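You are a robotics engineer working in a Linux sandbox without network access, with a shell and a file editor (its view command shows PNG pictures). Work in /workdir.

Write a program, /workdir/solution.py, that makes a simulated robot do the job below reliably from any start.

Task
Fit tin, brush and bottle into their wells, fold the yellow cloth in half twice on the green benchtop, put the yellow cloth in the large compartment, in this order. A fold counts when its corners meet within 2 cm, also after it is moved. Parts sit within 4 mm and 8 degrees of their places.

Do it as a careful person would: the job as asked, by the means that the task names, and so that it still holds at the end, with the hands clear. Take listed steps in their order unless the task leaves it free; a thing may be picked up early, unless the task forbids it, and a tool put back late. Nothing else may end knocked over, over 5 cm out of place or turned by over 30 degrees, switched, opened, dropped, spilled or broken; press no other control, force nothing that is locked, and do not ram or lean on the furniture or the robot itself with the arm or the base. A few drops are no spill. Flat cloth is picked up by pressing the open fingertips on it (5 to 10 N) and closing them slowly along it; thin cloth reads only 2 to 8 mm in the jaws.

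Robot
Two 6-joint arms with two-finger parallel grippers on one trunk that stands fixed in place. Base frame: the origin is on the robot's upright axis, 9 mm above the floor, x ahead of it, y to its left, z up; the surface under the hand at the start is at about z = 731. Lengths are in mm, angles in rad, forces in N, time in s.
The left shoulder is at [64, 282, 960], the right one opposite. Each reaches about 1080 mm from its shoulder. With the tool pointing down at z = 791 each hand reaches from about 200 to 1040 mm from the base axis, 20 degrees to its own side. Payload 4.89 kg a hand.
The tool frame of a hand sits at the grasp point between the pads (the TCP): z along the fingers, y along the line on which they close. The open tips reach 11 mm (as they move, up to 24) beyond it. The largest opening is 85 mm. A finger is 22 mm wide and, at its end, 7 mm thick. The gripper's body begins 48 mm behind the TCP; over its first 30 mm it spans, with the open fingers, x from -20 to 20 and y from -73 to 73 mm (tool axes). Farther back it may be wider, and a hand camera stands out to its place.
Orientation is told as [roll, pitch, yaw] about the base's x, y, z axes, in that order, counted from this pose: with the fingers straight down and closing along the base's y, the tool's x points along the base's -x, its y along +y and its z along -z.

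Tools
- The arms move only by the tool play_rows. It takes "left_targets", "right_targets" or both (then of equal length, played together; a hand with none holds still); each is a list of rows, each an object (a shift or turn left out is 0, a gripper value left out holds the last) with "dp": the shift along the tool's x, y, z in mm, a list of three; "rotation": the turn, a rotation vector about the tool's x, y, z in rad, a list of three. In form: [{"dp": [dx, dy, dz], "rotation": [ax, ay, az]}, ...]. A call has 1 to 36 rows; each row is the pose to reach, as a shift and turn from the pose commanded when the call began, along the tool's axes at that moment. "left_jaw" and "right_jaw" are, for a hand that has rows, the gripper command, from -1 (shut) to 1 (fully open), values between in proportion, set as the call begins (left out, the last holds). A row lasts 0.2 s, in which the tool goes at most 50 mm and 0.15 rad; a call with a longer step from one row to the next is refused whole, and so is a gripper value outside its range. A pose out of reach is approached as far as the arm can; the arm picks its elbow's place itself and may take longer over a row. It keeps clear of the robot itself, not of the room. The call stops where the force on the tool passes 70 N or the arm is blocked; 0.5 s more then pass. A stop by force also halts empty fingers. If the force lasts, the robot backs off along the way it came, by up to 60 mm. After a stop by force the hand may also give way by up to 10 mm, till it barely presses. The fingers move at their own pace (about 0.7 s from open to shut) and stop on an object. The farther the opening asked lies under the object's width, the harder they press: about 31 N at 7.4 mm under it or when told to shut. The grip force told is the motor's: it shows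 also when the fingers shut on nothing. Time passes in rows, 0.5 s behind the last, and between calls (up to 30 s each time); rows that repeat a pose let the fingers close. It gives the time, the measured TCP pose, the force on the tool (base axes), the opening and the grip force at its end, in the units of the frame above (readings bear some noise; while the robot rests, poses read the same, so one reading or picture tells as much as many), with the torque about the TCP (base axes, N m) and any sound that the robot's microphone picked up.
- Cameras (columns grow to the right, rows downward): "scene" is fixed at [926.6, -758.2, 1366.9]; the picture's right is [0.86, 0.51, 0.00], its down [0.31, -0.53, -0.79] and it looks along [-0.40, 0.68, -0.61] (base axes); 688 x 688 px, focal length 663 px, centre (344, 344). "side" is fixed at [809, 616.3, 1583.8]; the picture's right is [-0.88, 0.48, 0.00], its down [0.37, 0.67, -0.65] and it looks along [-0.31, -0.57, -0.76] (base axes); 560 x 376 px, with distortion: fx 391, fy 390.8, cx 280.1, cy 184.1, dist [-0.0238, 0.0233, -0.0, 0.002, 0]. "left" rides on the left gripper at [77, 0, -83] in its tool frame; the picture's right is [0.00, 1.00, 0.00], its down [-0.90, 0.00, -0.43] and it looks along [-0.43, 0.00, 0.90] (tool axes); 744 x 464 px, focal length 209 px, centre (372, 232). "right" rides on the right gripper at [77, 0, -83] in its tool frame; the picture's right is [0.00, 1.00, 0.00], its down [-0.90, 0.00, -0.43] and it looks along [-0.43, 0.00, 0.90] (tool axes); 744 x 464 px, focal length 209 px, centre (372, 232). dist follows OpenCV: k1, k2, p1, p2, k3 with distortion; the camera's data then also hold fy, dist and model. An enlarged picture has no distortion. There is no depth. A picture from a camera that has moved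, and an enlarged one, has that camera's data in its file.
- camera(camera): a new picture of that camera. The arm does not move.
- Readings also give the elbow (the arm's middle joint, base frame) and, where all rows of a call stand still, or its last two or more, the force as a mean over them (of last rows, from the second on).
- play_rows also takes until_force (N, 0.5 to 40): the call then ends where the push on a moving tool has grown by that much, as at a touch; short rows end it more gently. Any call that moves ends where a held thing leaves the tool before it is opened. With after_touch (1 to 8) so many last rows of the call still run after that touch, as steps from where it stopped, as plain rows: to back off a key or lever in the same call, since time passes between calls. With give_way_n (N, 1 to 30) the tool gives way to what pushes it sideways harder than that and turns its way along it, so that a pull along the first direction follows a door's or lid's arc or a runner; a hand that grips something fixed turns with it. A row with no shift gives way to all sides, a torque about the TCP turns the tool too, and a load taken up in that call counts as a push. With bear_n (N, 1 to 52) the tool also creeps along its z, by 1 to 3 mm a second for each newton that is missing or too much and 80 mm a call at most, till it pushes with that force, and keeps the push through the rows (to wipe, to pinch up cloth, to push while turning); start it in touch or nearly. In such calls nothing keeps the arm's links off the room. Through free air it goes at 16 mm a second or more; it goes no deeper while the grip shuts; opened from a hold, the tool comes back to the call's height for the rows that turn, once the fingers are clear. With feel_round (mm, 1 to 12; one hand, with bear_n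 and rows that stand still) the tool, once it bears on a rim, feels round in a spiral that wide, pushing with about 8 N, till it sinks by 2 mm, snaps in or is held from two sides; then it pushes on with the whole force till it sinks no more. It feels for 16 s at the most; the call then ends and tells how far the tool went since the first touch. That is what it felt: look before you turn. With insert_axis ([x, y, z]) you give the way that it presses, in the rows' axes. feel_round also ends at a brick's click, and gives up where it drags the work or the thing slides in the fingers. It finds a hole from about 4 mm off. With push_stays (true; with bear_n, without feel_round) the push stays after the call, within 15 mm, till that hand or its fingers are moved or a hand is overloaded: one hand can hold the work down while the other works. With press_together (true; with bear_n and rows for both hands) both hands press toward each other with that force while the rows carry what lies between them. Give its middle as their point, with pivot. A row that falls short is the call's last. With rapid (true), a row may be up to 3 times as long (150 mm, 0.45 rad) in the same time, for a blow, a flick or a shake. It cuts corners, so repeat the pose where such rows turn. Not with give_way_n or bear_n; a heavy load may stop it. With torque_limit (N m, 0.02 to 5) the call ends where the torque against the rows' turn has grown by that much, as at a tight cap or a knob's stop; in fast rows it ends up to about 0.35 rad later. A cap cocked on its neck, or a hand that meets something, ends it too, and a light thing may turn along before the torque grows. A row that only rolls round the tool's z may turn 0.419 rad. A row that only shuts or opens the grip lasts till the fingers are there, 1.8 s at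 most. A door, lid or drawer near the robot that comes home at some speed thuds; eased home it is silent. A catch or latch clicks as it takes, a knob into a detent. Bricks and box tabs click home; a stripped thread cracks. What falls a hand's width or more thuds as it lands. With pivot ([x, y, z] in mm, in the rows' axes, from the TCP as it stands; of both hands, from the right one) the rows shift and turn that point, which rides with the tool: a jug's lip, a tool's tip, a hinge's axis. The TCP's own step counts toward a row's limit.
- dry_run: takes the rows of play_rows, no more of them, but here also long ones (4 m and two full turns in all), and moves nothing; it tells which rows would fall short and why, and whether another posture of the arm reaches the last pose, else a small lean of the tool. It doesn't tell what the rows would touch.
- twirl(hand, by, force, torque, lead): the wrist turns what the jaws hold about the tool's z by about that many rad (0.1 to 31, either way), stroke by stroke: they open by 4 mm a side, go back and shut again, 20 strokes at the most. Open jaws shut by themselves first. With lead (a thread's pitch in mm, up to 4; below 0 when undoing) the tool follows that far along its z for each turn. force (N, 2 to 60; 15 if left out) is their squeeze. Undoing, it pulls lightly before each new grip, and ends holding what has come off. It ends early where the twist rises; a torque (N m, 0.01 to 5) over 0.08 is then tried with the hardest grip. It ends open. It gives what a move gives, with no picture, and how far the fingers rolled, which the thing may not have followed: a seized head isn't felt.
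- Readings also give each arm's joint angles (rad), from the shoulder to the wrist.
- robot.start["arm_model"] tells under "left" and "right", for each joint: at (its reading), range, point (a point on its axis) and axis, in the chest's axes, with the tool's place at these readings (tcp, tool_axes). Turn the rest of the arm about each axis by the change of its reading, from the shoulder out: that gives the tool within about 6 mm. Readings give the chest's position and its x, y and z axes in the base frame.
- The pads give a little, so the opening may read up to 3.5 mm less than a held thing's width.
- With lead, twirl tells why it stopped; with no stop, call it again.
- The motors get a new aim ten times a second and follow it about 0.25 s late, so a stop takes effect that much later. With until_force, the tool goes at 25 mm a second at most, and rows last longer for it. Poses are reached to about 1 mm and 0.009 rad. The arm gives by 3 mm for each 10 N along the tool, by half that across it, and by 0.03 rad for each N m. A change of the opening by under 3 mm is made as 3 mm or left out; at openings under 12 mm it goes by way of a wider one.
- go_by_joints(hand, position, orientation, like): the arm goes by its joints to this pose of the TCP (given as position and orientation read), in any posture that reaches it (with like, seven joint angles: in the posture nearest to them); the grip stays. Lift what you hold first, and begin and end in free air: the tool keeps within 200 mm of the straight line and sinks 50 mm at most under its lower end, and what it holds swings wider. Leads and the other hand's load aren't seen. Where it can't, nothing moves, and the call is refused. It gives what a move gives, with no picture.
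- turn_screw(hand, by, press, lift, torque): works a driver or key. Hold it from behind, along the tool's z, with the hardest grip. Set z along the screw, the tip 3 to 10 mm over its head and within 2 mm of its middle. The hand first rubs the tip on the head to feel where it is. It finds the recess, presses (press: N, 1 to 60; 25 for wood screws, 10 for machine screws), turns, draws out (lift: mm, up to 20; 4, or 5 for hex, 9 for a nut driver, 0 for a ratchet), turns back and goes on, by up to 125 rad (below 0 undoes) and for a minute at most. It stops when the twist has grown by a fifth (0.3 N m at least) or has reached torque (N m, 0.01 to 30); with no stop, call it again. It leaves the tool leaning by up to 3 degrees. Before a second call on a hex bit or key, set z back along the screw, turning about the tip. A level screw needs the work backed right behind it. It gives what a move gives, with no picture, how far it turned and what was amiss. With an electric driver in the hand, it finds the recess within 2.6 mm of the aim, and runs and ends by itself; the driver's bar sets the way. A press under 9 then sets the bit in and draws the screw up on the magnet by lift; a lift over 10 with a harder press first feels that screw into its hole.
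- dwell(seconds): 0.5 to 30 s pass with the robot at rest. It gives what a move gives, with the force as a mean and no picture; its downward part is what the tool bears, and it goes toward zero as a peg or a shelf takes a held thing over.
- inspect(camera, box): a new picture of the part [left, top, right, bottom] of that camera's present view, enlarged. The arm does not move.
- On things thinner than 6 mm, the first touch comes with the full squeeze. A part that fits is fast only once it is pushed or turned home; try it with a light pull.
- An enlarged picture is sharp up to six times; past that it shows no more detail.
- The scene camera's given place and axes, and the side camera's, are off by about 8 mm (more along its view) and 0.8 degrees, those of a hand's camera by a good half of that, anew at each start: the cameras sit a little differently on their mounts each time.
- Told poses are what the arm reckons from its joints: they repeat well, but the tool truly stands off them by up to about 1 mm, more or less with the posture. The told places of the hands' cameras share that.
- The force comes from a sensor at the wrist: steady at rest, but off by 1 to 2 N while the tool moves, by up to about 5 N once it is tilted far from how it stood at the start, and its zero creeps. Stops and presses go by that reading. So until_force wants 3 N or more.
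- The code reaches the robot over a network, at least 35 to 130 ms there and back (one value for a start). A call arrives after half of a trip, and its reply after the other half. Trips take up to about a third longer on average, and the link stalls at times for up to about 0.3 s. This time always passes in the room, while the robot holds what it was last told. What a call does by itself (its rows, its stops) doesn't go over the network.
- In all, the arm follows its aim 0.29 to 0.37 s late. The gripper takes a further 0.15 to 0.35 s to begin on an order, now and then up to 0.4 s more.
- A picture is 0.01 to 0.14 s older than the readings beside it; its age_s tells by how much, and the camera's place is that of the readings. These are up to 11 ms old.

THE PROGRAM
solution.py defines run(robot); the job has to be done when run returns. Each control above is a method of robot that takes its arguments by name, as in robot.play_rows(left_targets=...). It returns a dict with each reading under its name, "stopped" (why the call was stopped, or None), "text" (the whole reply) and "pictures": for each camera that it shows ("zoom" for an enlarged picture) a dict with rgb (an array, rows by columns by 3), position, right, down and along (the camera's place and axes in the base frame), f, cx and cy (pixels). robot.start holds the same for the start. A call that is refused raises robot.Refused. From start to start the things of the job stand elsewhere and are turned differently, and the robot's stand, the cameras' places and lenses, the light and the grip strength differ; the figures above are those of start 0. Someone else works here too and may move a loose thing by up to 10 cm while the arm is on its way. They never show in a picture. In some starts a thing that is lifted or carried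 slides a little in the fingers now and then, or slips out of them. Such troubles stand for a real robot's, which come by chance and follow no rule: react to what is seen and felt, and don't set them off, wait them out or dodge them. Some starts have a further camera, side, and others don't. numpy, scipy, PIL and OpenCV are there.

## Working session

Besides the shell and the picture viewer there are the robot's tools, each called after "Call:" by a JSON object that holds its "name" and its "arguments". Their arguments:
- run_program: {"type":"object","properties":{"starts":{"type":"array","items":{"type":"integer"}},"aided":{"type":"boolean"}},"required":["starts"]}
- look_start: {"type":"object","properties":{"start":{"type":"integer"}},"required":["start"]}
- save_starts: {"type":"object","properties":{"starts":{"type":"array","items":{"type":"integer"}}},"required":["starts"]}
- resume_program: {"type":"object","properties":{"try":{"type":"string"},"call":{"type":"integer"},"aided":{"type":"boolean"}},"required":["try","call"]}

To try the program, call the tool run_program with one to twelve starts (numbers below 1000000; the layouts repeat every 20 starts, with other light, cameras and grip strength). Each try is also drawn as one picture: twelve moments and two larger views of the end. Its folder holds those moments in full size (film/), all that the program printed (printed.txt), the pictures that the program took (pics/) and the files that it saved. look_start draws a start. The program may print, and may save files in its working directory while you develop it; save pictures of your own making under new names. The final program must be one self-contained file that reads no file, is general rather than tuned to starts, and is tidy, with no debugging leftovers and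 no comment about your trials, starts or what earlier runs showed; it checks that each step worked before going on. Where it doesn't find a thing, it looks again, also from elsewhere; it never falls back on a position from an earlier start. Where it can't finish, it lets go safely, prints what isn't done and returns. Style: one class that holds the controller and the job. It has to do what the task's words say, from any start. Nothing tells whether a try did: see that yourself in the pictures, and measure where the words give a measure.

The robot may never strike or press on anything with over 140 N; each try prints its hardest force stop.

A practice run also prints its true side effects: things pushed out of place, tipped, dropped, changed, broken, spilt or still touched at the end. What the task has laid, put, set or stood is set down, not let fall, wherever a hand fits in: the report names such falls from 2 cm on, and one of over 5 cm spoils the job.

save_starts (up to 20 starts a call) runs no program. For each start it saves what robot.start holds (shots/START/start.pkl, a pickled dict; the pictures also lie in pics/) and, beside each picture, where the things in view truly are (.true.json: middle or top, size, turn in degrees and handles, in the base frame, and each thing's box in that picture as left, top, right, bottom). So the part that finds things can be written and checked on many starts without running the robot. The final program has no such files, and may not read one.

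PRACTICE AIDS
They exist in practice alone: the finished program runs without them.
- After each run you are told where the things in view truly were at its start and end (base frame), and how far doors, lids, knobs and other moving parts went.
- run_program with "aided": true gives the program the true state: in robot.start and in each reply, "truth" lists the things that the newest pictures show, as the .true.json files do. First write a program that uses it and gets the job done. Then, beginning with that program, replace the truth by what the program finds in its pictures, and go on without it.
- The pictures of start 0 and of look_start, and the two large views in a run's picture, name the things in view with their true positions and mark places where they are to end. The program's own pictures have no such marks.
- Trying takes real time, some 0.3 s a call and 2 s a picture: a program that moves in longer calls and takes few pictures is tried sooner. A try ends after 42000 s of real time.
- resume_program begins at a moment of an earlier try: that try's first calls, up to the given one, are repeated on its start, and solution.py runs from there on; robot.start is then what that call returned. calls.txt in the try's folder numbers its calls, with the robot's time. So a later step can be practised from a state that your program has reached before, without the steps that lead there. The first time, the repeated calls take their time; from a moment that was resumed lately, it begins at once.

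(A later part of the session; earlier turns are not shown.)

View /workdir/view/m.jpg

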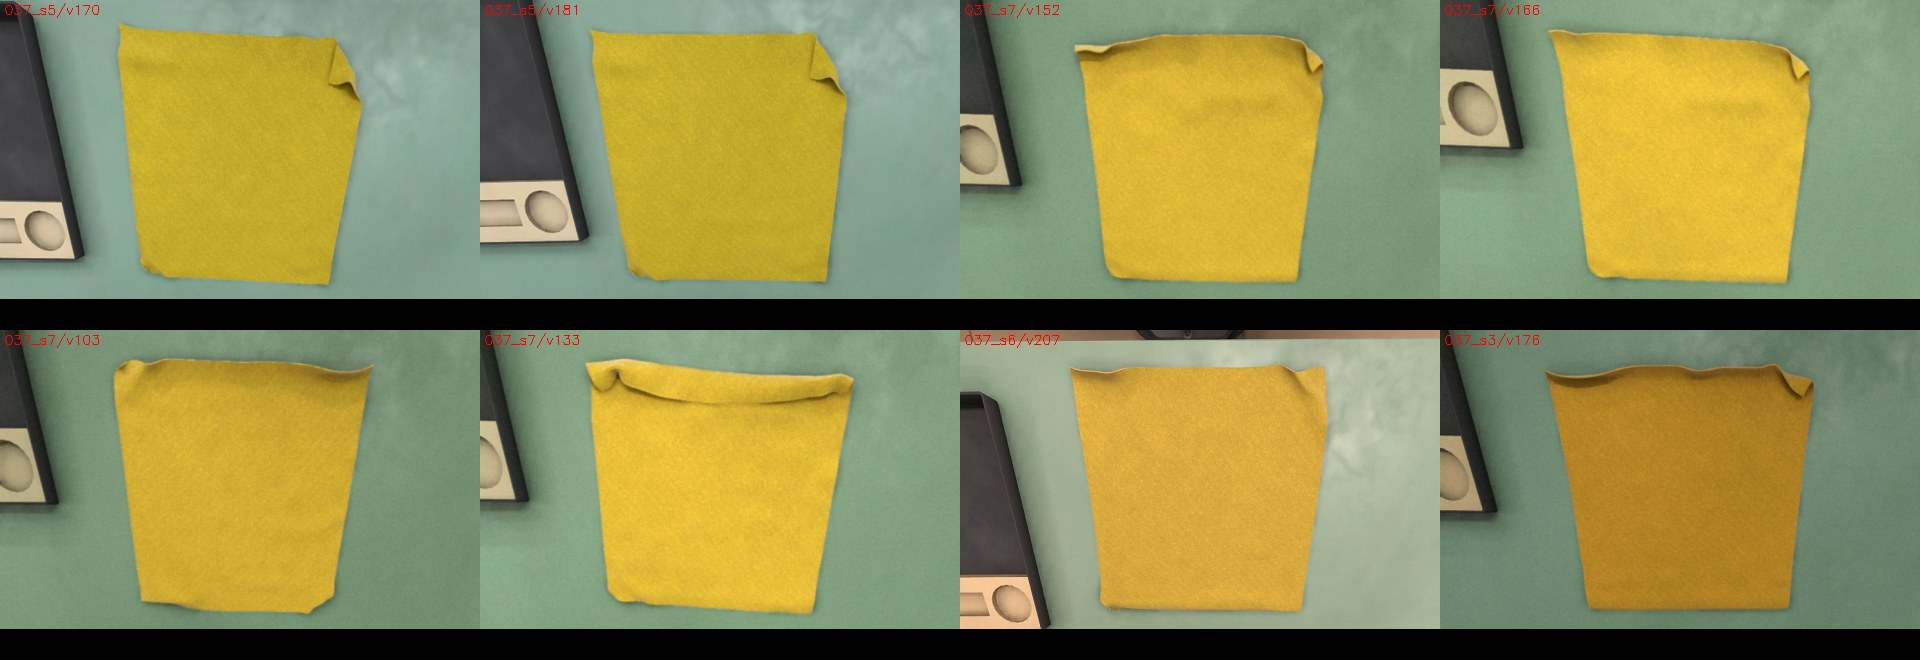

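```bash
cd /workdir && ls && wc -l src/* exp/* && cat build.sh mk.sh && cat src/00_head.py src/10_motion.py
```

```text
__pycache__
a1.py
a2.py
a3.py
build.sh
core.py
crop.py
dev.py
exp
mk.sh
mont.py
pics
runs
shots
solution.py
src
start0
t1.py
util.py
view
   139 src/00_head.py
   142 src/10_motion.py
   140 src/20_camera.py
   136 src/30_survey.py
   233 src/40_parts.py
   258 src/50_spread.py
    69 src/60_fold.py
    10 src/90_job.py
   289 exp/_.py
     4 exp/b1.py
    15 exp/b2.py
   120 exp/base.py
    24 exp/c1.py
    21 exp/c2.py
    13 exp/c3.py
     6 exp/c4.py
     8 exp/c5.py
    11 exp/c6.py
   168 exp/cl.py
    25 exp/e1.py
    18 exp/e2.py
    22 exp/e3.py
    16 exp/f2.py
    14 exp/f3.py
    44 exp/i1.py
    31 exp/k1.py
    68 exp/m0.py
     7 exp/m1.py
    25 exp/m2.py
    13 exp/m3.py
     7 exp/m4.py
    83 exp/old_fold.txt
    22 exp/p1.py
    21 exp/p2.py
    31 exp/s1.py
    37 exp/s2.py
  2290 total
#!/bin/bash
# usage: build.sh [experiment.py [mark.pk ...]]
cd /workdir; cat src/*.py > core.py
if [ -z "$1" ]; then cp core.py solution.py; exit; fi
cat core.py dev.py > solution.py
if [ -n "$2" ]; then python3 -c "
import sys,zlib,base64
print('BLOB =', repr(base64.b64encode(zlib.compress(open(sys.argv[1],'rb').read())).decode()))" $2 >> solution.py; fi
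cat $1 >> solution.py; python3 -m py_compile solution.py
#!/bin/bash
# usage: mk.sh X [mark.pk]
cd /workdir; (cat exp/cl.py exp/s2.py; echo; cat exp/m0.py; cat exp/$1.py) > exp/_.py; ./build.sh exp/_.py $2
"""Packs a boot-care box: tin, brush and bottle go into their wells, then the yellow cloth is
spread, folded in half twice and laid into the large compartment.

Lengths are in mm, angles in rad. A hand's pose is [x, y, z, yaw, lean_x, lean_y]: the fingers
point down, leaning toward the horizontal vector `lean` by its length. A place on the bench is
[x, y, angle].
"""
import cv2
import numpy as np
from scipy import ndimage
from scipy.optimize import least_squares
from scipy.spatial.transform import Rotation

HANDS = ("left", "right")
SIDE = {"left": 1.0, "right": -1.0}
OTHER = {"left": "right", "right": "left"}
OPEN = 85.0

# The box, measured from the middle of its insert: first toward the insert's outer long side,
# then along the insert toward the tin's well.
INSERT_HALF = (40.0, 103.0)
BOX_HEIGHT = 28.0
BOX_MIDDLE, BOX_HALF = (-103.0, 0.0), (146.0, 106.0)
COMPARTMENT_MIDDLE = (-143.0, 0.0)
WELL_DEPTH = 10.0

# half: half length and half width of the outline seen from above, which lies at `outline_z`;
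# width: across the jaws; tips: height of the fingertips over the part's foot while it is held.
PARTS = {
    "tin": dict(half=(28.0, 28.0), outline_z=24.0, height=25.0, width=56.0, tips=12.5,
                well=68.0, well_half=(29.0, 29.0)),
    "brush": dict(half=(40.0, 17.0), outline_z=25.0, height=28.0, width=34.0, tips=13.0,
                  well=-12.0, well_half=(18.0, 41.0)),
    "bottle": dict(half=(10.0, 10.0), outline_z=65.0, height=66.0, width=30.0, tips=18.0,
                   well=-81.0, well_half=(16.0, 16.0)),
}
HEAP_HEIGHT = 85.0
CLOTH_SIDE = 305.0
LAYING_LEAN = 0.7
PINCH_GAP, PINCH_DEPTH = 40.0, 31.0
FOLDS = (dict(carried=[2, 1], targets=[3, 0], inset=14.0, beyond=0.0, tilt=0.03, low=14.0, lowest=4.0),
         dict(carried=[1, 0], targets=[2, 3], inset=14.0, beyond=0.0, tilt=0.08, low=20.0, lowest=8.0))


def vec(*values):
    return np.array(values, float)


def norm(v):
    return np.linalg.norm(v, axis=-1)


def unit(v):
    return np.asarray(v, float) / np.maximum(norm(v), 1e-9)[..., None]


def heading(angle):
    return vec(np.cos(angle), np.sin(angle))


def bearing(v):
    return np.arctan2(v[1], v[0])


def wrap(angle, period=2 * np.pi):
    return (angle + period / 2) % period - period / 2


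def turned(points, angle):
    return np.asarray(points, float) @ np.array([heading(angle), heading(angle + np.pi / 2)])


def placed(points, place):
    return turned(points, place[2]) + place[:2]


def rectangle(half):
    return np.array([(-1, -1), (1, -1), (1, 1), (-1, 1)]) * np.asarray(half, float)


def pose(xy, z, yaw=0.0, lean=(0.0, 0.0)):
    return vec(xy[0], xy[1], z, yaw, lean[0], lean[1])


def at_height(q, z):
    return pose(q, z, q[3], q[4:])


def drawn_back(q, distance):
    """The pose moved against the direction in which its fingers point."""
    return q - np.append(distance * tool_axes(q)[:, 2], np.zeros(3))


def tool_axes(q):
    turn = Rotation.from_rotvec([q[5], -q[4], 0]) * Rotation.from_rotvec([0, 0, q[3]])
    return turn.as_matrix() @ np.diag([-1.0, 1.0, -1.0])


def tip_length(opening):
    """How far the fingertips reach beyond the grasp point at this opening."""
    return np.interp(opening, [0, 20, 40, 60, 85], [23.8, 24.1, 22.3, 18.8, 10.8])


def contour(points):
    return np.ascontiguousarray(points, np.float32)


def resampled(polygon, step):
    """Evenly spaced points along a closed polygon, counter-clockwise."""
    if cv2.contourArea(contour(polygon), oriented=True) < 0:
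        polygon = polygon[::-1]
    ring = np.vstack([polygon, polygon[:1]])
    along = np.append(0, np.cumsum(norm(np.diff(ring, axis=0))))
    marks = np.arange(0, along[-1] - step / 2, step)
    return np.column_stack([np.interp(marks, along, coordinate) for coordinate in ring.T])


def depth_inside(polygon, point):
    """Distance of a point from a polygon's rim, negative outside."""
    return cv2.pointPolygonTest(contour(polygon), (float(point[0]), float(point[1])), True)


class BootCareJob:
    """The controller and the job. A step that cannot be finished raises RuntimeError."""

    def __init__(self, robot):
        self.robot = robot
        self.reading = robot.start
        self.mount = {hand: np.zeros(6) for hand in HANDS}
        self.bench_z = 740.0
        self.bench = None
        self.box = None
        self.places = {}
        self.seated = []
        self.heap = None
        self.stage = None
        self.let_go_at = [vec(0, 0)]
        self.done = []

    # ------------------------------------------------------------------ arms

    def where(self, hand):
        """The measured pose; its yaw is counted along the wrist's own range of turn."""
        turn = Rotation.from_euler("xyz", self.reading[hand + "_orientation"]).as_matrix()
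        lean = unit(-turn[:2, 2]) * np.arccos(np.clip(turn[2, 2], -1, 1))
        ahead = Rotation.from_rotvec([-lean[1], lean[0], 0]).apply(turn[:, 0])
        joints = self.reading[hand + "_joint angles"]
        rough = SIDE[hand] * (joints[6] - joints[0])
        position = self.reading[hand + "_position"]
        return pose(position, position[2], rough + wrap(bearing(ahead) - rough), lean)

    def opening(self, hand):
        return self.reading[hand + "_width"]

    def arm_base(self, hand):
        return vec(*self.robot.start["arm_model"][hand]["point"][0][:2])

    def arm_bearing(self, hand, xy):
        """The direction in which the arm stretches when its wrist stands over xy."""
        away = xy[:2] - self.arm_base(hand)
        return bearing(away) + SIDE[hand] * np.arcsin(134 / max(norm(away), 135))

    def spare_reach(self, hand, q):
        """How much farther the arm could stretch or fold at this pose."""
        along = tool_axes(q)[:, 2]
        wrist = q[:3] - 242 * along
        angle = self.arm_bearing(hand, wrist)
        wrist = wrist - 100 * unit(np.cross([*heading(angle + np.pi / 2), 0], -along))
        out = (wrist[:2] - self.arm_base(hand)) @ heading(angle)
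        stretch = np.hypot(out, wrist[2] - 960)
        return min(805 - stretch, stretch - 220, out - 80)

    def easy_yaw(self, hand, xy, yaw, period=np.pi):
        """Of the yaws that equal `yaw` up to `period`, the one that twists the wrist least."""
        straight = self.arm_bearing(hand, xy)
        return straight + wrap(yaw - straight, period)

    def rows_for(self, hand, path):
        start, rows, turn = self.where(hand), [], np.zeros(3)
        axes = tool_axes(start)
        for q in path:
            short = Rotation.from_matrix(axes.T @ tool_axes(q)).as_rotvec()
            turn = min(short, short - 2 * np.pi * unit(short), key=lambda way: norm(way - turn))
            rows.append(dict(dp=(axes.T @ (q[:3] - start[:3])).tolist(), rotation=turn.tolist()))
        return rows

    def play(self, paths, jaws=None, **options):
        """Plays lists of poses, one pose a row; tells whether all of them ran."""
        for first in range(0, max(map(len, paths.values())), 36):
            call = {hand + "_targets": self.rows_for(hand, path[first:first + 36]) for hand, path in paths.items()}
            for hand, opening in (jaws or {}).items():
                call[hand + "_jaw"] = float(np.clip(2 * opening / OPEN - 1, -1, 1))
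            self.reading = self.robot.play_rows(**call, **options)
            if self.reading["stopped"]:
                return False
        return True

    def paths_through(self, goals, step, turn_step=0.13):
        """For each hand the poses, at most `step` apart, that lead through its goals in step with the other."""
        ways = np.array([np.vstack([self.where(hand), goal]) for hand, goal in goals.items()]).swapaxes(0, 1)
        rows = []
        for start, end in zip(ways, ways[1:]):
            change = end - start
            turn = abs(change[:, 3]) + norm(change[:, 4:])
            count = int(np.ceil(max(norm(change[:, :3]).max() / step, turn.max() / turn_step, 1)))
            rows += [start + change * (i + 1) / count for i in range(count)]
        return {hand: [row[i] for row in rows] for i, hand in enumerate(goals)}

    def move(self, goals, step=40.0, jaws=None, rest=0, **options):
        paths = self.paths_through(goals, step)
        return self.play({hand: path + path[-1:] * rest for hand, path in paths.items()}, jaws, **options)

    def can_move(self, goals):
        """Whether the arms get through these poses without meeting a limit or each other."""
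        paths = self.paths_through(goals, 120, 0.4)
        reply = self.robot.dry_run(**{hand + "_targets": self.rows_for(hand, path[:36]) for hand, path in paths.items()})
        return "fall short" not in reply["text"]

    def fingertips(self, hand):
        return drawn_back(self.where(hand), -tip_length(0))[:3] - [0, 0, self.bench_z]

    def tip_pose(self, xy, height, yaw, lean=(0.0, 0.0)):
        """The pose at which the shut fingertips are at xy, `height` over the bench."""
        return drawn_back(pose(xy, self.bench_z + height, yaw, lean), tip_length(0))

    def reaching(self, hand, xy, height, yaw, lean=(0.0, 0.0), across=None):
        """A tip pose that leans as far as the arm needs to get there, if given only along `across`."""
        outward = unit(xy - self.arm_base(hand))
        if across is not None:
            outward = across * np.sign(across @ outward)
        straight = self.arm_bearing(hand, xy)
        yaw = straight + np.clip(yaw - straight, -2.8, 2.8)
        for more in np.arange(0, 1.0 if across is None else 0.35, 0.02):
            q = self.tip_pose(xy, height, yaw, lean + more * outward)
            if self.spare_reach(hand, q) > 15:
                break
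        return q

    def settle(self, hand, goal):
        """Goes to a pose and corrects what is left of the error."""
        for _ in range(4):
            self.move({hand: goal}, step=20, rest=1)
            error = self.where(hand) - goal
            if norm(error[:2]) < 0.25 and abs(error[3:]).max() < 0.005:
                break

    def grip(self, jaws, rows=5, **options):
        self.play({hand: [self.where(hand)] * rows for hand in jaws}, jaws, **options)

    def touch_down(self, hand, lowest, force=4.0, step=4.0):
        """Lowers the hand until it touches something; tells whether it did."""
        return not self.move({hand: at_height(self.where(hand), lowest)}, step, until_force=force)

    def rise(self, hand, height, step=40.0):
        here = self.where(hand)
        if here[2] < self.bench_z + height - 3:
            return self.move({hand: at_height(here, self.bench_z + height)}, step)
        return True

    def rest_pose(self, hand):
        outward = SIDE[hand] * 0.7
        xy = self.arm_base(hand) + 450 * heading(outward)
        return pose(xy, self.bench_z + 280, self.arm_bearing(hand, xy))

    def way_to(self, hand, goal):
        """Poses that lead an empty hand to a goal over everything that stands on the bench."""
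        here, safe = self.where(hand), self.bench_z + 130
        if norm(goal[:2] - here[:2]) < 12:
            return [here, here, goal]
        return [at_height(here, max(here[2], safe)), at_height(goal, max(goal[2], safe)), goal]

    def withdraw(self, hand):
        if norm((self.where(hand) - self.rest_pose(hand))[:3]) > 30:
            self.move({hand: self.way_to(hand, self.rest_pose(hand))}, step=48)

    def travel(self, hand, goal, opening=None, rest=0):
        """Takes an empty hand to a pose, once the other arm has withdrawn to its side."""
        self.withdraw(OTHER[hand])
        jaws = None if opening is None else {hand: opening}
        return self.move({hand: self.way_to(hand, goal)}, step=48, jaws=jaws, rest=rest)
```

```bash
cd /workdir && cat src/20_camera.py src/50_spread.py
```

```text
    # --------------------------------------------------------------- cameras

    @staticmethod
    def remounted(view, mount):
        """The view with its camera shifted and turned by `mount`, in the camera's own axes."""
        return dict(view, position=view["position"] + view["axes"] @ mount[:3],
                    axes=view["axes"] @ Rotation.from_rotvec(mount[3:]).as_matrix())

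    def calibrated(self, view):
        return self.remounted(dict(view, **view["told"]), self.mount[view["hand"]])

    @staticmethod
    def project(view, xy, z):
        points = np.concatenate([xy, np.broadcast_to(z, xy.shape[:-1])[..., None]], -1)
        seen = (points - view["position"]) @ view["axes"]
        return view["centre"] + view["f"] * seen[..., :2] / np.maximum(seen[..., 2:], 1.0)

    @staticmethod
    def on_plane(view, pixels, z):
        rays = (pixels - view["centre"]) / view["f"] @ view["axes"][:, :2].T + view["axes"][:, 2]
        drop = np.asarray(z - view["position"][2])[..., None]
        return view["position"][:2] + rays[..., :2] * drop / rays[..., 2:]

    @staticmethod
    def balanced(rgb):
        """The picture scaled so that the bench, its greenest large area, reads (1, 1, 1)."""
        image = cv2.GaussianBlur(np.float32(rgb), (0, 0), 0.7) + 6
        colours = cv2.resize(image, None, fx=0.2, fy=0.2, interpolation=cv2.INTER_AREA).reshape(-1, 3)
        colours = colours[colours[:, 1] > 0.45 * np.percentile(colours[:, 1], 85)]
        tint = np.log(colours[:, ::2] / colours[:, 1:2])
        bench = tint[:, 0] <= np.percentile(tint[:, 0], 15)
        for _ in range(3):
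            distance = norm(tint - np.median(tint[bench], axis=0))
            bench = distance <= max(0.05, np.percentile(distance, 2))
        return image / np.median(colours[bench], axis=0)

    def look(self, hand, area=None, z=None):
        """A picture from a hand's camera, enlarged to the points `area` at height z if given."""
        if area is None:
            picture = self.robot.camera(camera=hand)["pictures"][hand]
        else:
            whole, here = self.robot.start["pictures"][hand], self.where(hand)
            size = vec(*whole["rgb"].shape[1::-1])
            axes = tool_axes(here)
            camera = dict(position=here[:3] + axes @ vec(77, 0, -83), f=whole["f"], centre=size / 2,
                          axes=axes @ np.array([[0, -0.902, -0.432], [1, 0, 0], [0, -0.432, 0.902]]))
            pixels = self.project(self.remounted(camera, self.mount[hand]), area, z)
            low = np.clip(pixels.min(axis=0) - 3, 0, size - 40)
            high = np.clip(pixels.max(axis=0) + 3, low + 40, size)
            picture = self.robot.inspect(camera=hand, box=[int(v) for v in (*low, *high)])["pictures"]["zoom"]
        told = dict(position=vec(*picture["position"]),
                    axes=np.array([picture["right"], picture["down"], picture["along"]], float).T)
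        return self.calibrated(dict(hand=hand, told=told, f=picture["f"], image=self.balanced(picture["rgb"]),
                                    centre=vec(picture["cx"], picture["cy"]) - 0.5))

    def vantage(self, hand, xy, height, yaw=None, spare=25.0):
        """A pose whose camera looks at xy from `height` over the bench, or from as near as it gets."""
        yaw = self.arm_bearing(hand, xy) if yaw is None else yaw
        ahead, homeward = heading(yaw), unit(self.arm_base(hand) + vec(450, 0) - xy)
        for shortfall in np.arange(0, 900, 10):
            eye = xy + shortfall * homeward
            q = pose(eye, self.bench_z + height, yaw, ahead * 0.9 * np.arctan2((xy - eye) @ ahead, height))
            q[:3] -= tool_axes(q) @ vec(77, 0, -83)
            if self.spare_reach(hand, q) > spare:
                break
        return q

    def plan_view(self, view, middle, half, z, cell):
        """The picture laid onto a level plane: its colours, and the point that each cell stands for."""
        xs, ys = (np.arange(m - h, m + h + cell / 2, cell) for m, h in zip(middle, np.broadcast_to(half, 2)))
        points = np.dstack(np.meshgrid(xs, ys, indexing="ij"))
        pixels = np.float32(self.project(view, points, z))
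        blur = 0.4 * cell * view["f"] / norm(view["position"] - [*middle, z])
        image = cv2.GaussianBlur(view["image"], (0, 0), blur) if blur > 0.6 else view["image"]
        colours = cv2.remap(image, pixels[..., 0], pixels[..., 1], cv2.INTER_LINEAR, borderValue=(0.01,) * 3)
        return colours, points

    @staticmethod
    def tints(colours):
        """Masks for the bench's green and for the colours of the things on it."""
        red, green, blue = np.moveaxis(np.log(colours), -1, 0)
        a, b = red - green, blue - green
        hue = np.degrees(np.arctan2(b - 0.12, a - 0.16))
        lit = colours.max(axis=-1) > 0.25
        warm = lit & (a - b > 0.2) & (a > 0.1)
        return dict(bench=(abs(a) < 0.075) & (abs(b) < 0.12) & (green > -0.9), warm=warm,
                    red=warm & (hue > -36) & (a > 0.33), blue=lit & (b - a > 0.33),
                    dark=colours.max(axis=-1) < 0.62, yellowness=-b)

    @staticmethod
    def blobs(mask, points, least):
        """The outlines of a mask's patches of at least `least` square mm, largest first."""
        contours = cv2.findContours(np.uint8(mask), cv2.RETR_EXTERNAL, cv2.CHAIN_APPROX_NONE)[0]
        outlines = [np.float32(points[c[:, 0, 1], c[:, 0, 0]]) for c in contours]
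        return sorted((o for o in outlines if cv2.contourArea(o) >= least), key=cv2.contourArea, reverse=True)

    @staticmethod
    def outline(half, middle=(0.0, 0.0), inward=False):
        """Points and normals [x, y, nx, ny] along a circle, or a rectangle if the halves differ."""
        if half[0] == half[1]:
            normals = np.array([heading(a) for a in np.linspace(0, 2 * np.pi, 40, endpoint=False)])
            points = normals * half[0]
        else:
            corners = rectangle(half)
            sides = np.roll(corners, -1, axis=0) - corners
            shares = np.linspace(0.2, 0.8, 14) if min(half) < 30 else np.linspace(0.05, 0.95, 24)
            points = (corners[:, None] + sides[:, None] * shares[:, None]).reshape(-1, 2)
            normals = np.repeat(unit(turned(sides, -np.pi / 2)), len(shares), axis=0)
        return np.hstack([points + middle, -normals if inward else normals])

    def find_edges(self, view, image, outline, place, z, span):
        """The pixels where `image` falls most steeply along the normals of a placed outline."""
        points, normals = placed(outline[:, :2], place), turned(outline[:, 2:], place[2])
        steps = np.linspace(-span, span, 61)
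        pixels = self.project(view, points[:, None] + steps[:, None] * normals[:, None], np.reshape(z, (-1, 1)))
        profile = ndimage.map_coordinates(image, [pixels[..., 1], pixels[..., 0]], order=1, mode="nearest")
        fall = -ndimage.gaussian_filter1d(profile, 2.0, axis=1, order=1, mode="nearest")
        near_peak = abs(np.arange(len(steps)) - fall.argmax(axis=1)[:, None]) <= 9
        weight = np.maximum(fall - 0.6 * fall.max(axis=1, keepdims=True), 0) * near_peak + 1e-9
        offsets = weight @ steps / weight.sum(axis=1)
        return self.project(view, points + offsets[:, None] * normals, z)

    def edge_errors(self, view, edges, outline, place, z):
        gaps = self.on_plane(view, edges, z) - placed(outline[:, :2], place)
        return (gaps * turned(outline[:, 2:], place[2])).sum(axis=1)

    def fit_outline(self, view, image, outline, place, z, spans):
        """Fits a level outline to a picture's edges. Gives its place, the height that its size
        speaks for, the edges, and the share of them that lie on it."""
        guess = vec(*place, z)
        for span in spans:
            edges = self.find_edges(view, image, outline, guess[:3], guess[3], span)
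            start = guess

            def errors(x):
                return np.append(self.edge_errors(view, edges, outline, x[:3], x[3]), 0.01 * (x - start))

            guess = least_squares(errors, start, loss="cauchy", f_scale=span / 6, x_scale=[1, 1, 0.02, 3]).x
        return guess[:3], guess[3], edges, np.mean(abs(errors(guess)[:-4]) < 0.6)

    # ------------------------------------------------------ spreading the cloth

    def choose_stage(self):
        """The place for the spread cloth: on the bench, clear of the box and in reach of both hands."""
        corners = cv2.boxPoints(cv2.minAreaRect(contour(self.bench)))
        angle = wrap(bearing(max(corners[1] - corners[0], corners[2] - corners[1], key=norm)) - np.pi / 2, np.pi)
        half = CLOTH_SIDE / 2

        def merit(stage):
            square = placed(rectangle((half, half)), stage)
            on_bench = min(depth_inside(self.bench, corner) for corner in square)
            off_box = -max(depth_inside(square, point) for point in resampled(self.box_outline(), 20))
            reach = min(self.spare_reach(hand, self.tip_pose(placed((ahead, SIDE[hand] * 130), stage), 0, 0, lean))
                        for hand in HANDS for ahead, lean in ((half, (0, 0)), (-half, LAYING_LEAN * heading(angle))))
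            return 3 * min(on_bench - 30, 0) + min(2 * (off_box - 100), 0.1 * (100 - off_box)) + min(reach, 60)

        places = [vec(*turned((x, y), angle), angle) for x in range(400, 760, 10) for y in range(-200, 300, 20)]
        self.stage = max(places, key=merit)

    def stage_corners(self):
        return placed(rectangle((CLOTH_SIDE / 2, CLOTH_SIDE / 2)), self.stage)

    def spot_cloth(self, view, middle=(700, 0), half=(450, 900), cell=2.0):
        """The cloth's outline in a view."""
        colours, points = self.plan_view(view, middle, half, self.bench_z + 3, cell)
        mask = self.cloth_mask(colours, points, 0.5) & ~self.region(placed(rectangle(INSERT_HALF), self.box), points)
        patches = self.blobs(ndimage.binary_opening(mask), points, least=5000)
        if not patches:
            return None
        return resampled(ndimage.gaussian_filter1d(resampled(patches[0], 1.0), 1.5, axis=0, mode="wrap"), 2.0)

    def see_cloth(self, expected):
        """The cloth's outline from above; `expected` holds points around which it should lie."""
        for _ in range(5):
            corners = cv2.boxPoints(cv2.minAreaRect(contour(expected)))
            short, long = sorted((corners[1] - corners[0], corners[2] - corners[1]), key=norm)
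            middle, height = corners.mean(axis=0), np.clip(norm(short) + 170, 330, 500)
            period = np.pi if norm(long) > norm(short) + 60 else np.pi / 2
            poses = {hand: self.vantage(hand, middle, height, self.easy_yaw(hand, middle, bearing(short), period))
                     for hand in HANDS}
            hand = max(HANDS, key=lambda h: self.spare_reach(h, pose(middle, self.bench_z + 100)))
            self.travel(hand, poses[hand], OPEN, rest=2)
            view = self.look(hand)
            outline = self.spot_cloth(view)
            if outline is None:
                expected = self.search("the cloth", self.spot_cloth)
                continue
            expected = outline
            pixels = self.project(view, outline, self.bench_z) / view["centre"]
            if pixels.min() > 0.03 and pixels[:, 0].max() < 1.97 and pixels[:, 1].max() < 1.02:
                middle, half = (outline.max(axis=0) + outline.min(axis=0)) / 2, np.ptp(outline, axis=0) / 2 + 25
                view = self.look(hand, outline + 30 * unit(outline - middle), self.bench_z)
                sharper = self.spot_cloth(view, middle, half, 1.0)
                return outline if sharper is None else sharper
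        raise RuntimeError("the cloth could not be seen whole")

    @staticmethod
    def bends(outline, reach):
        """How far the outline turns left at each point, and its outward direction, over `reach` points."""
        ahead, behind = unit(np.roll(outline, -reach, axis=0) - outline), unit(outline - np.roll(outline, reach, axis=0))
        return wrap(bearing(ahead.T) - bearing(behind.T)), unit(turned(ahead + behind, -np.pi / 2))

    def cloth_tips(self, outline):
        """The outline's points that could be corners: index and how much each looks like a true one."""
        fine, middle, wide = (self.bends(outline, reach)[0] for reach in (5, 12, 22))
        sharpness = fine + middle
        peaks = (sharpness == ndimage.maximum_filter1d(sharpness, 25, mode="wrap")) & (middle > 0.6)
        likeness = -abs(middle - 1.6) - 0.6 * abs(wide - 1.6) - 1.5 * np.maximum(1.3 - fine, 0)
        return [(index, likeness[index]) for index in np.flatnonzero(peaks)]

    def hold_pairs(self, outline):
        """Pairs of outline points to lift the cloth by, those first that look like the ends of one hem."""
        tips, pairs, count = self.cloth_tips(outline), [], len(outline)
        notches = np.maximum(-self.bends(outline, 6)[0] - 0.15, 0) / 6
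        for first, first_likeness in tips:
            for second, second_likeness in tips:
                between = np.arange(first, first + (second - first) % count) % count
                length = 2.0 * len(between)
                hem = np.interp(length - CLOTH_SIDE, [-150, -40, -8, 15, 70], [-1.5, -0.6, 0, 0, -1.5])
                hem = max(hem - notches[between].sum(), -2)
                repeated = all(norm(outline[[first, second]] - spot).min() < 60 for spot in self.let_go_at)
                if 140 < norm(outline[first] - outline[second]) < CLOTH_SIDE + 40:
                    pairs.append((first_likeness + second_likeness + hem - 0.7 * repeated, first, second))
        return [list(pair[1:]) for pair in sorted(pairs, reverse=True)]

    def pinch_pose(self, hand, point, outward, inset, away_from=None):
        """The pose whose jaws close across the cloth's rim at a point, or None if it is out of reach."""
        xy, across = point - inset * outward, turned(outward, np.pi / 2)
        yaw = self.easy_yaw(hand, xy, bearing(across))
        if away_from is not None and norm(away_from - xy) < 230 and heading(yaw) @ unit(away_from - xy) < -0.2:
            yaw = self.easy_yaw(hand, xy, yaw + np.pi, 2 * np.pi)
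        q = self.reaching(hand, xy, 0, yaw, across=across)
        return q if self.spare_reach(hand, q) > 10 and abs(q[3] - yaw) < 0.01 else None

    def approaches(self, grips):
        return {hand: self.way_to(hand, drawn_back(q, 100)) + [drawn_back(q, 35)] for hand, q in grips.items()}

    def pinch(self, grips, gap, inward=None, force=7):
        """Presses the open fingertips on the cloth and shuts them. With `inward`, the hands follow
        that way, so that the fingers on the cloth stay put. Gives the hands that hold it."""
        if len(grips) == 1:
            self.withdraw(OTHER[next(iter(grips))])
        self.move(self.approaches(grips), jaws=dict.fromkeys(grips, gap))
        self.move({hand: drawn_back(q, 6) for hand, q in grips.items()}, step=5, until_force=5)
        self.grip(dict.fromkeys(grips, gap), rows=6, bear_n=force)
        for opening in () if inward is None else np.linspace(gap, 0, 6)[1:]:
            self.move({hand: self.where(hand) + pose(inward * gap / 10, 0) for hand in grips},
                      jaws=dict.fromkeys(grips, opening), rest=1, bear_n=force)
        self.grip(dict.fromkeys(grips, 0), rows=7 if inward is None else 3, bear_n=force)
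        return [hand for hand in grips if self.has_cloth(hand)]

    def has_cloth(self, hand):
        return 1.0 < self.opening(hand) < 30

    def release(self, hands):
        """Opens the jaws a little and draws the fingers off the cloth."""
        self.grip(dict.fromkeys(hands, 24))
        clear = {hand: drawn_back(self.where(hand), 50) for hand in hands}
        self.move({hand: [q, at_height(q, max(q[2], self.bench_z + 130))] for hand, q in clear.items()}, step=15)

    def trail(self, hand, start, end, height):
        """Draws the cloth in one hand from over start down to end, and lets go."""
        yaw = self.where(hand)[3]
        self.move({hand: [self.reaching(hand, self.fingertips(hand)[:2], height, yaw),
                          self.reaching(hand, start, height, yaw), self.reaching(hand, end, 14, yaw)]}, step=25)
        self.release([hand])

    def lay_out(self, splay):
        """Lifts the cloth in both hands, draws it taut, and lays it on the stage. The jaws have closed
        at the angle `splay` to the square on the line between them. Tells whether it was laid."""
        half, start = CLOTH_SIDE / 2, {hand: self.fingertips(hand)[:2] for hand in HANDS}
        swing = wrap(self.stage[2] + np.pi / 2 - bearing(start["left"] - start["right"]))
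        yaws = {hand: self.where(hand)[3] + swing for hand in HANDS}

        def holding(hand, width, ahead, height, laid=0.0, last_lean=0.0):
            yaw = yaws[hand] + wrap(self.stage[2] + np.pi / 2 - yaws[hand], np.pi) - SIDE[hand] * laid * splay
            lean = (1 - laid) * vec(0, -SIDE[hand] * splay) + laid * last_lean * heading(-SIDE[hand] * splay)
            return self.reaching(hand, placed((ahead, SIDE[hand] * width / 2), self.stage), height, yaw,
                                 turned(lean, self.stage[2]))

        slack = max(norm(start["left"] - start["right"]) - 10, 150)
        if self.move({hand: [self.reaching(hand, start[hand], 130, self.where(hand)[3]),
                             holding(hand, slack, half + 25, 335)] for hand in HANDS}, step=25, rest=2):
            self.move({hand: holding(hand, CLOTH_SIDE + 50, half + 25, 335) for hand in HANDS}, step=5, until_force=3)
        taut = norm(self.fingertips("left") - self.fingertips("right"))
        if taut > CLOTH_SIDE + 40 or not all(map(self.has_cloth, HANDS)):
            return False
        stops = ((half + 20, 305, 0), (half - 45, 225, 0.1), (55 - half, 40, 0.9), (25 - half, 15, 1))
        for lean in LAYING_LEAN * vec(1, 0.85, 0.7, 0.45, 0):
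            paths = {hand: [holding(hand, taut - 8, *stop, lean) for stop in stops] for hand in HANDS}
            if self.can_move({hand: path + [drawn_back(path[-1], 50)] for hand, path in paths.items()}):
                break
        if not self.move(paths, step=25):
            return False
        self.let_go_at = [self.fingertips(hand)[:2] for hand in HANDS]
        self.release(HANDS)
        return True

    def lift_and_lay(self, points, outwards, inset, splay):
        """Takes the cloth at two points of its rim and lays it out. Tells whether the hands got there."""
        for hand in HANDS:
            self.withdraw(hand)
        for order in (1, -1):
            leftward = heading(self.stage[2] + np.pi / 2)
            chosen = dict(zip(HANDS, np.argsort(-points @ leftward)[::order]))
            grips = {hand: self.pinch_pose(hand, points[i], outwards[i], inset, points[1 - i]) for hand, i in chosen.items()}
            if (unit(points[chosen["left"]] - points[chosen["right"]]) @ leftward > -0.35
                    and all(q is not None for q in grips.values()) and self.can_move(self.approaches(grips))):
                break
        else:
            return False
        self.chosen = {hand: points[i] for hand, i in chosen.items()}
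        self.let_go_at = points
        if len(self.pinch(grips, 44)) < 2:
            self.release(HANDS)
        elif not self.lay_out(splay):
            holding = [hand for hand in HANDS if self.has_cloth(hand)][:1]
            self.release([hand for hand in HANDS if hand not in holding])
            for hand in holding:
                self.withdraw(OTHER[hand])
                self.trail(hand, placed((0, -SIDE[hand] * 160), self.stage), placed((0, SIDE[hand] * 200), self.stage), 380)
        return True

    def loosen(self, outline):
        """One attempt at opening up the crumpled cloth. Gives points around which it lies afterwards."""
        outward, pairs = self.bends(outline, 14)[1], self.hold_pairs(outline)
        for pair in pairs[:1] if norm(outline.mean(axis=0) - self.stage[:2]) > 140 else pairs[:6]:
            if self.lift_and_lay(outline[pair], outward[pair], 14, np.pi / 4):
                return self.stage_corners()
        return self.fetch(outline, pairs[0] if pairs else range(0, len(outline), 10))

    def fetch(self, outline, choices):
        """Drags the cloth onto the stage by the chosen point that leads the way."""
        outward, middle = self.bends(outline, 14)[1], outline.mean(axis=0)
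        way = unit(self.stage[:2] - middle)
        for index in sorted(choices, key=lambda i: -outline[i] @ way) + list(np.argsort(-outline @ way)[::8]):
            for hand in sorted(HANDS, key=lambda h: norm(self.arm_base(h) - outline[index])):
                grip = self.pinch_pose(hand, outline[index], outward[index], 14)
                if grip is not None:
                    self.chosen = {hand: outline[index]}
                    end = self.stage[:2] + 130 * way
                    if self.pinch({hand: grip}, 44):
                        self.trail(hand, end - 30 * way, end, 25)
                        return outline + 0.6 * (end - outline[index])
                    self.release([hand])
                    return outline
        raise RuntimeError("the cloth lies out of reach")

    def cloth_corners(self, outline):
        """The corners (near right, far right, far left, near left) of the quadrilateral whose sides fit
        the outline, and how far the outline strays from it at the most."""
        corners = np.float64(cv2.boxPoints(cv2.minAreaRect(contour(outline))))
        corners = corners[np.argsort(wrap(bearing((corners - corners.mean(axis=0)).T) - self.stage[2]))]
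        for _ in range(2):
            normals, offsets = [], []
            for start, end in zip(corners, np.roll(corners, -1, axis=0)):
                along, across = turned(outline - start, -bearing(end - start)).T
                on_side = (abs(along / norm(end - start) - 0.5) < 0.42) & (abs(across) < 45)
                if on_side.sum() < 10:
                    return corners, np.inf
                dx, dy, x, y = cv2.fitLine(contour(outline[on_side]), cv2.DIST_HUBER, 0, 0.01, 0.01)[:, 0]
                normals.append((-dy, dx))
                offsets.append(dx * y - dy * x)
            corners = np.array([np.linalg.lstsq([normals[i - 1], normals[i]], [offsets[i - 1], offsets[i]], rcond=None)[0]
                                for i in range(4)])
        strays = [abs(depth_inside(corners, point)) for point in outline]
        return corners, max(strays + [abs(depth_inside(outline, corner)) for corner in corners])

    def smooth_corner(self, corner, outward, height):
        """Sweeps the shut fingertips outward just over the cloth, which unrolls a curled corner."""
        hand = max(HANDS, key=lambda h: self.spare_reach(h, self.tip_pose(corner, 0, 0)))
        yaw = self.easy_yaw(hand, corner, bearing(outward) + np.pi / 2)
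        start, end = corner - 75 * outward, corner + 10 * outward
        self.travel(hand, self.tip_pose(start, 25, yaw), 0)
        self.move({hand: [self.tip_pose(start, height, yaw), self.tip_pose(end, height, yaw)]}, step=5, until_force=8)
        self.rise(hand, 130)

    def spread(self, expected):
        """Works the cloth until it lies flat on the stage. Gives its corners."""
        sweeps = 0
        for _ in range(24):
            outline = self.see_cloth(expected)
            corners, stray = self.cloth_corners(outline)
            sides = np.roll(corners, -1, axis=0) - corners
            square = stray < 50 and abs(norm(sides) - CLOTH_SIDE - 3).max() < 14
            bluntness = np.array([-depth_inside(outline, corner) for corner in corners])
            if square and norm(corners - self.stage_corners()).max() < 85:
                if stray < 15 and bluntness.max() < (7, 9, 12)[sweeps]:
                    return corners
                if sweeps < 2 and bluntness.max() > 7 and (sweeps == 0 or norm(corners - expected).max() < 15):
                    for corner in corners[bluntness > 7]:
                        self.smooth_corner(corner, unit(corner - corners.mean(axis=0)), (3.5, 2.5)[sweeps])
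                    expected, sweeps = corners, sweeps + 1
                    continue
            sweeps, expected, hem = 0, self.stage_corners(), unit(sides[1])
            if not (square and self.lift_and_lay(corners[1:3] + [38 * hem, -38 * hem], [turned(hem, -np.pi / 2)] * 2, 9, 0.0)):
                expected = self.loosen(outline)
        raise RuntimeError("the cloth would not lie flat")
```

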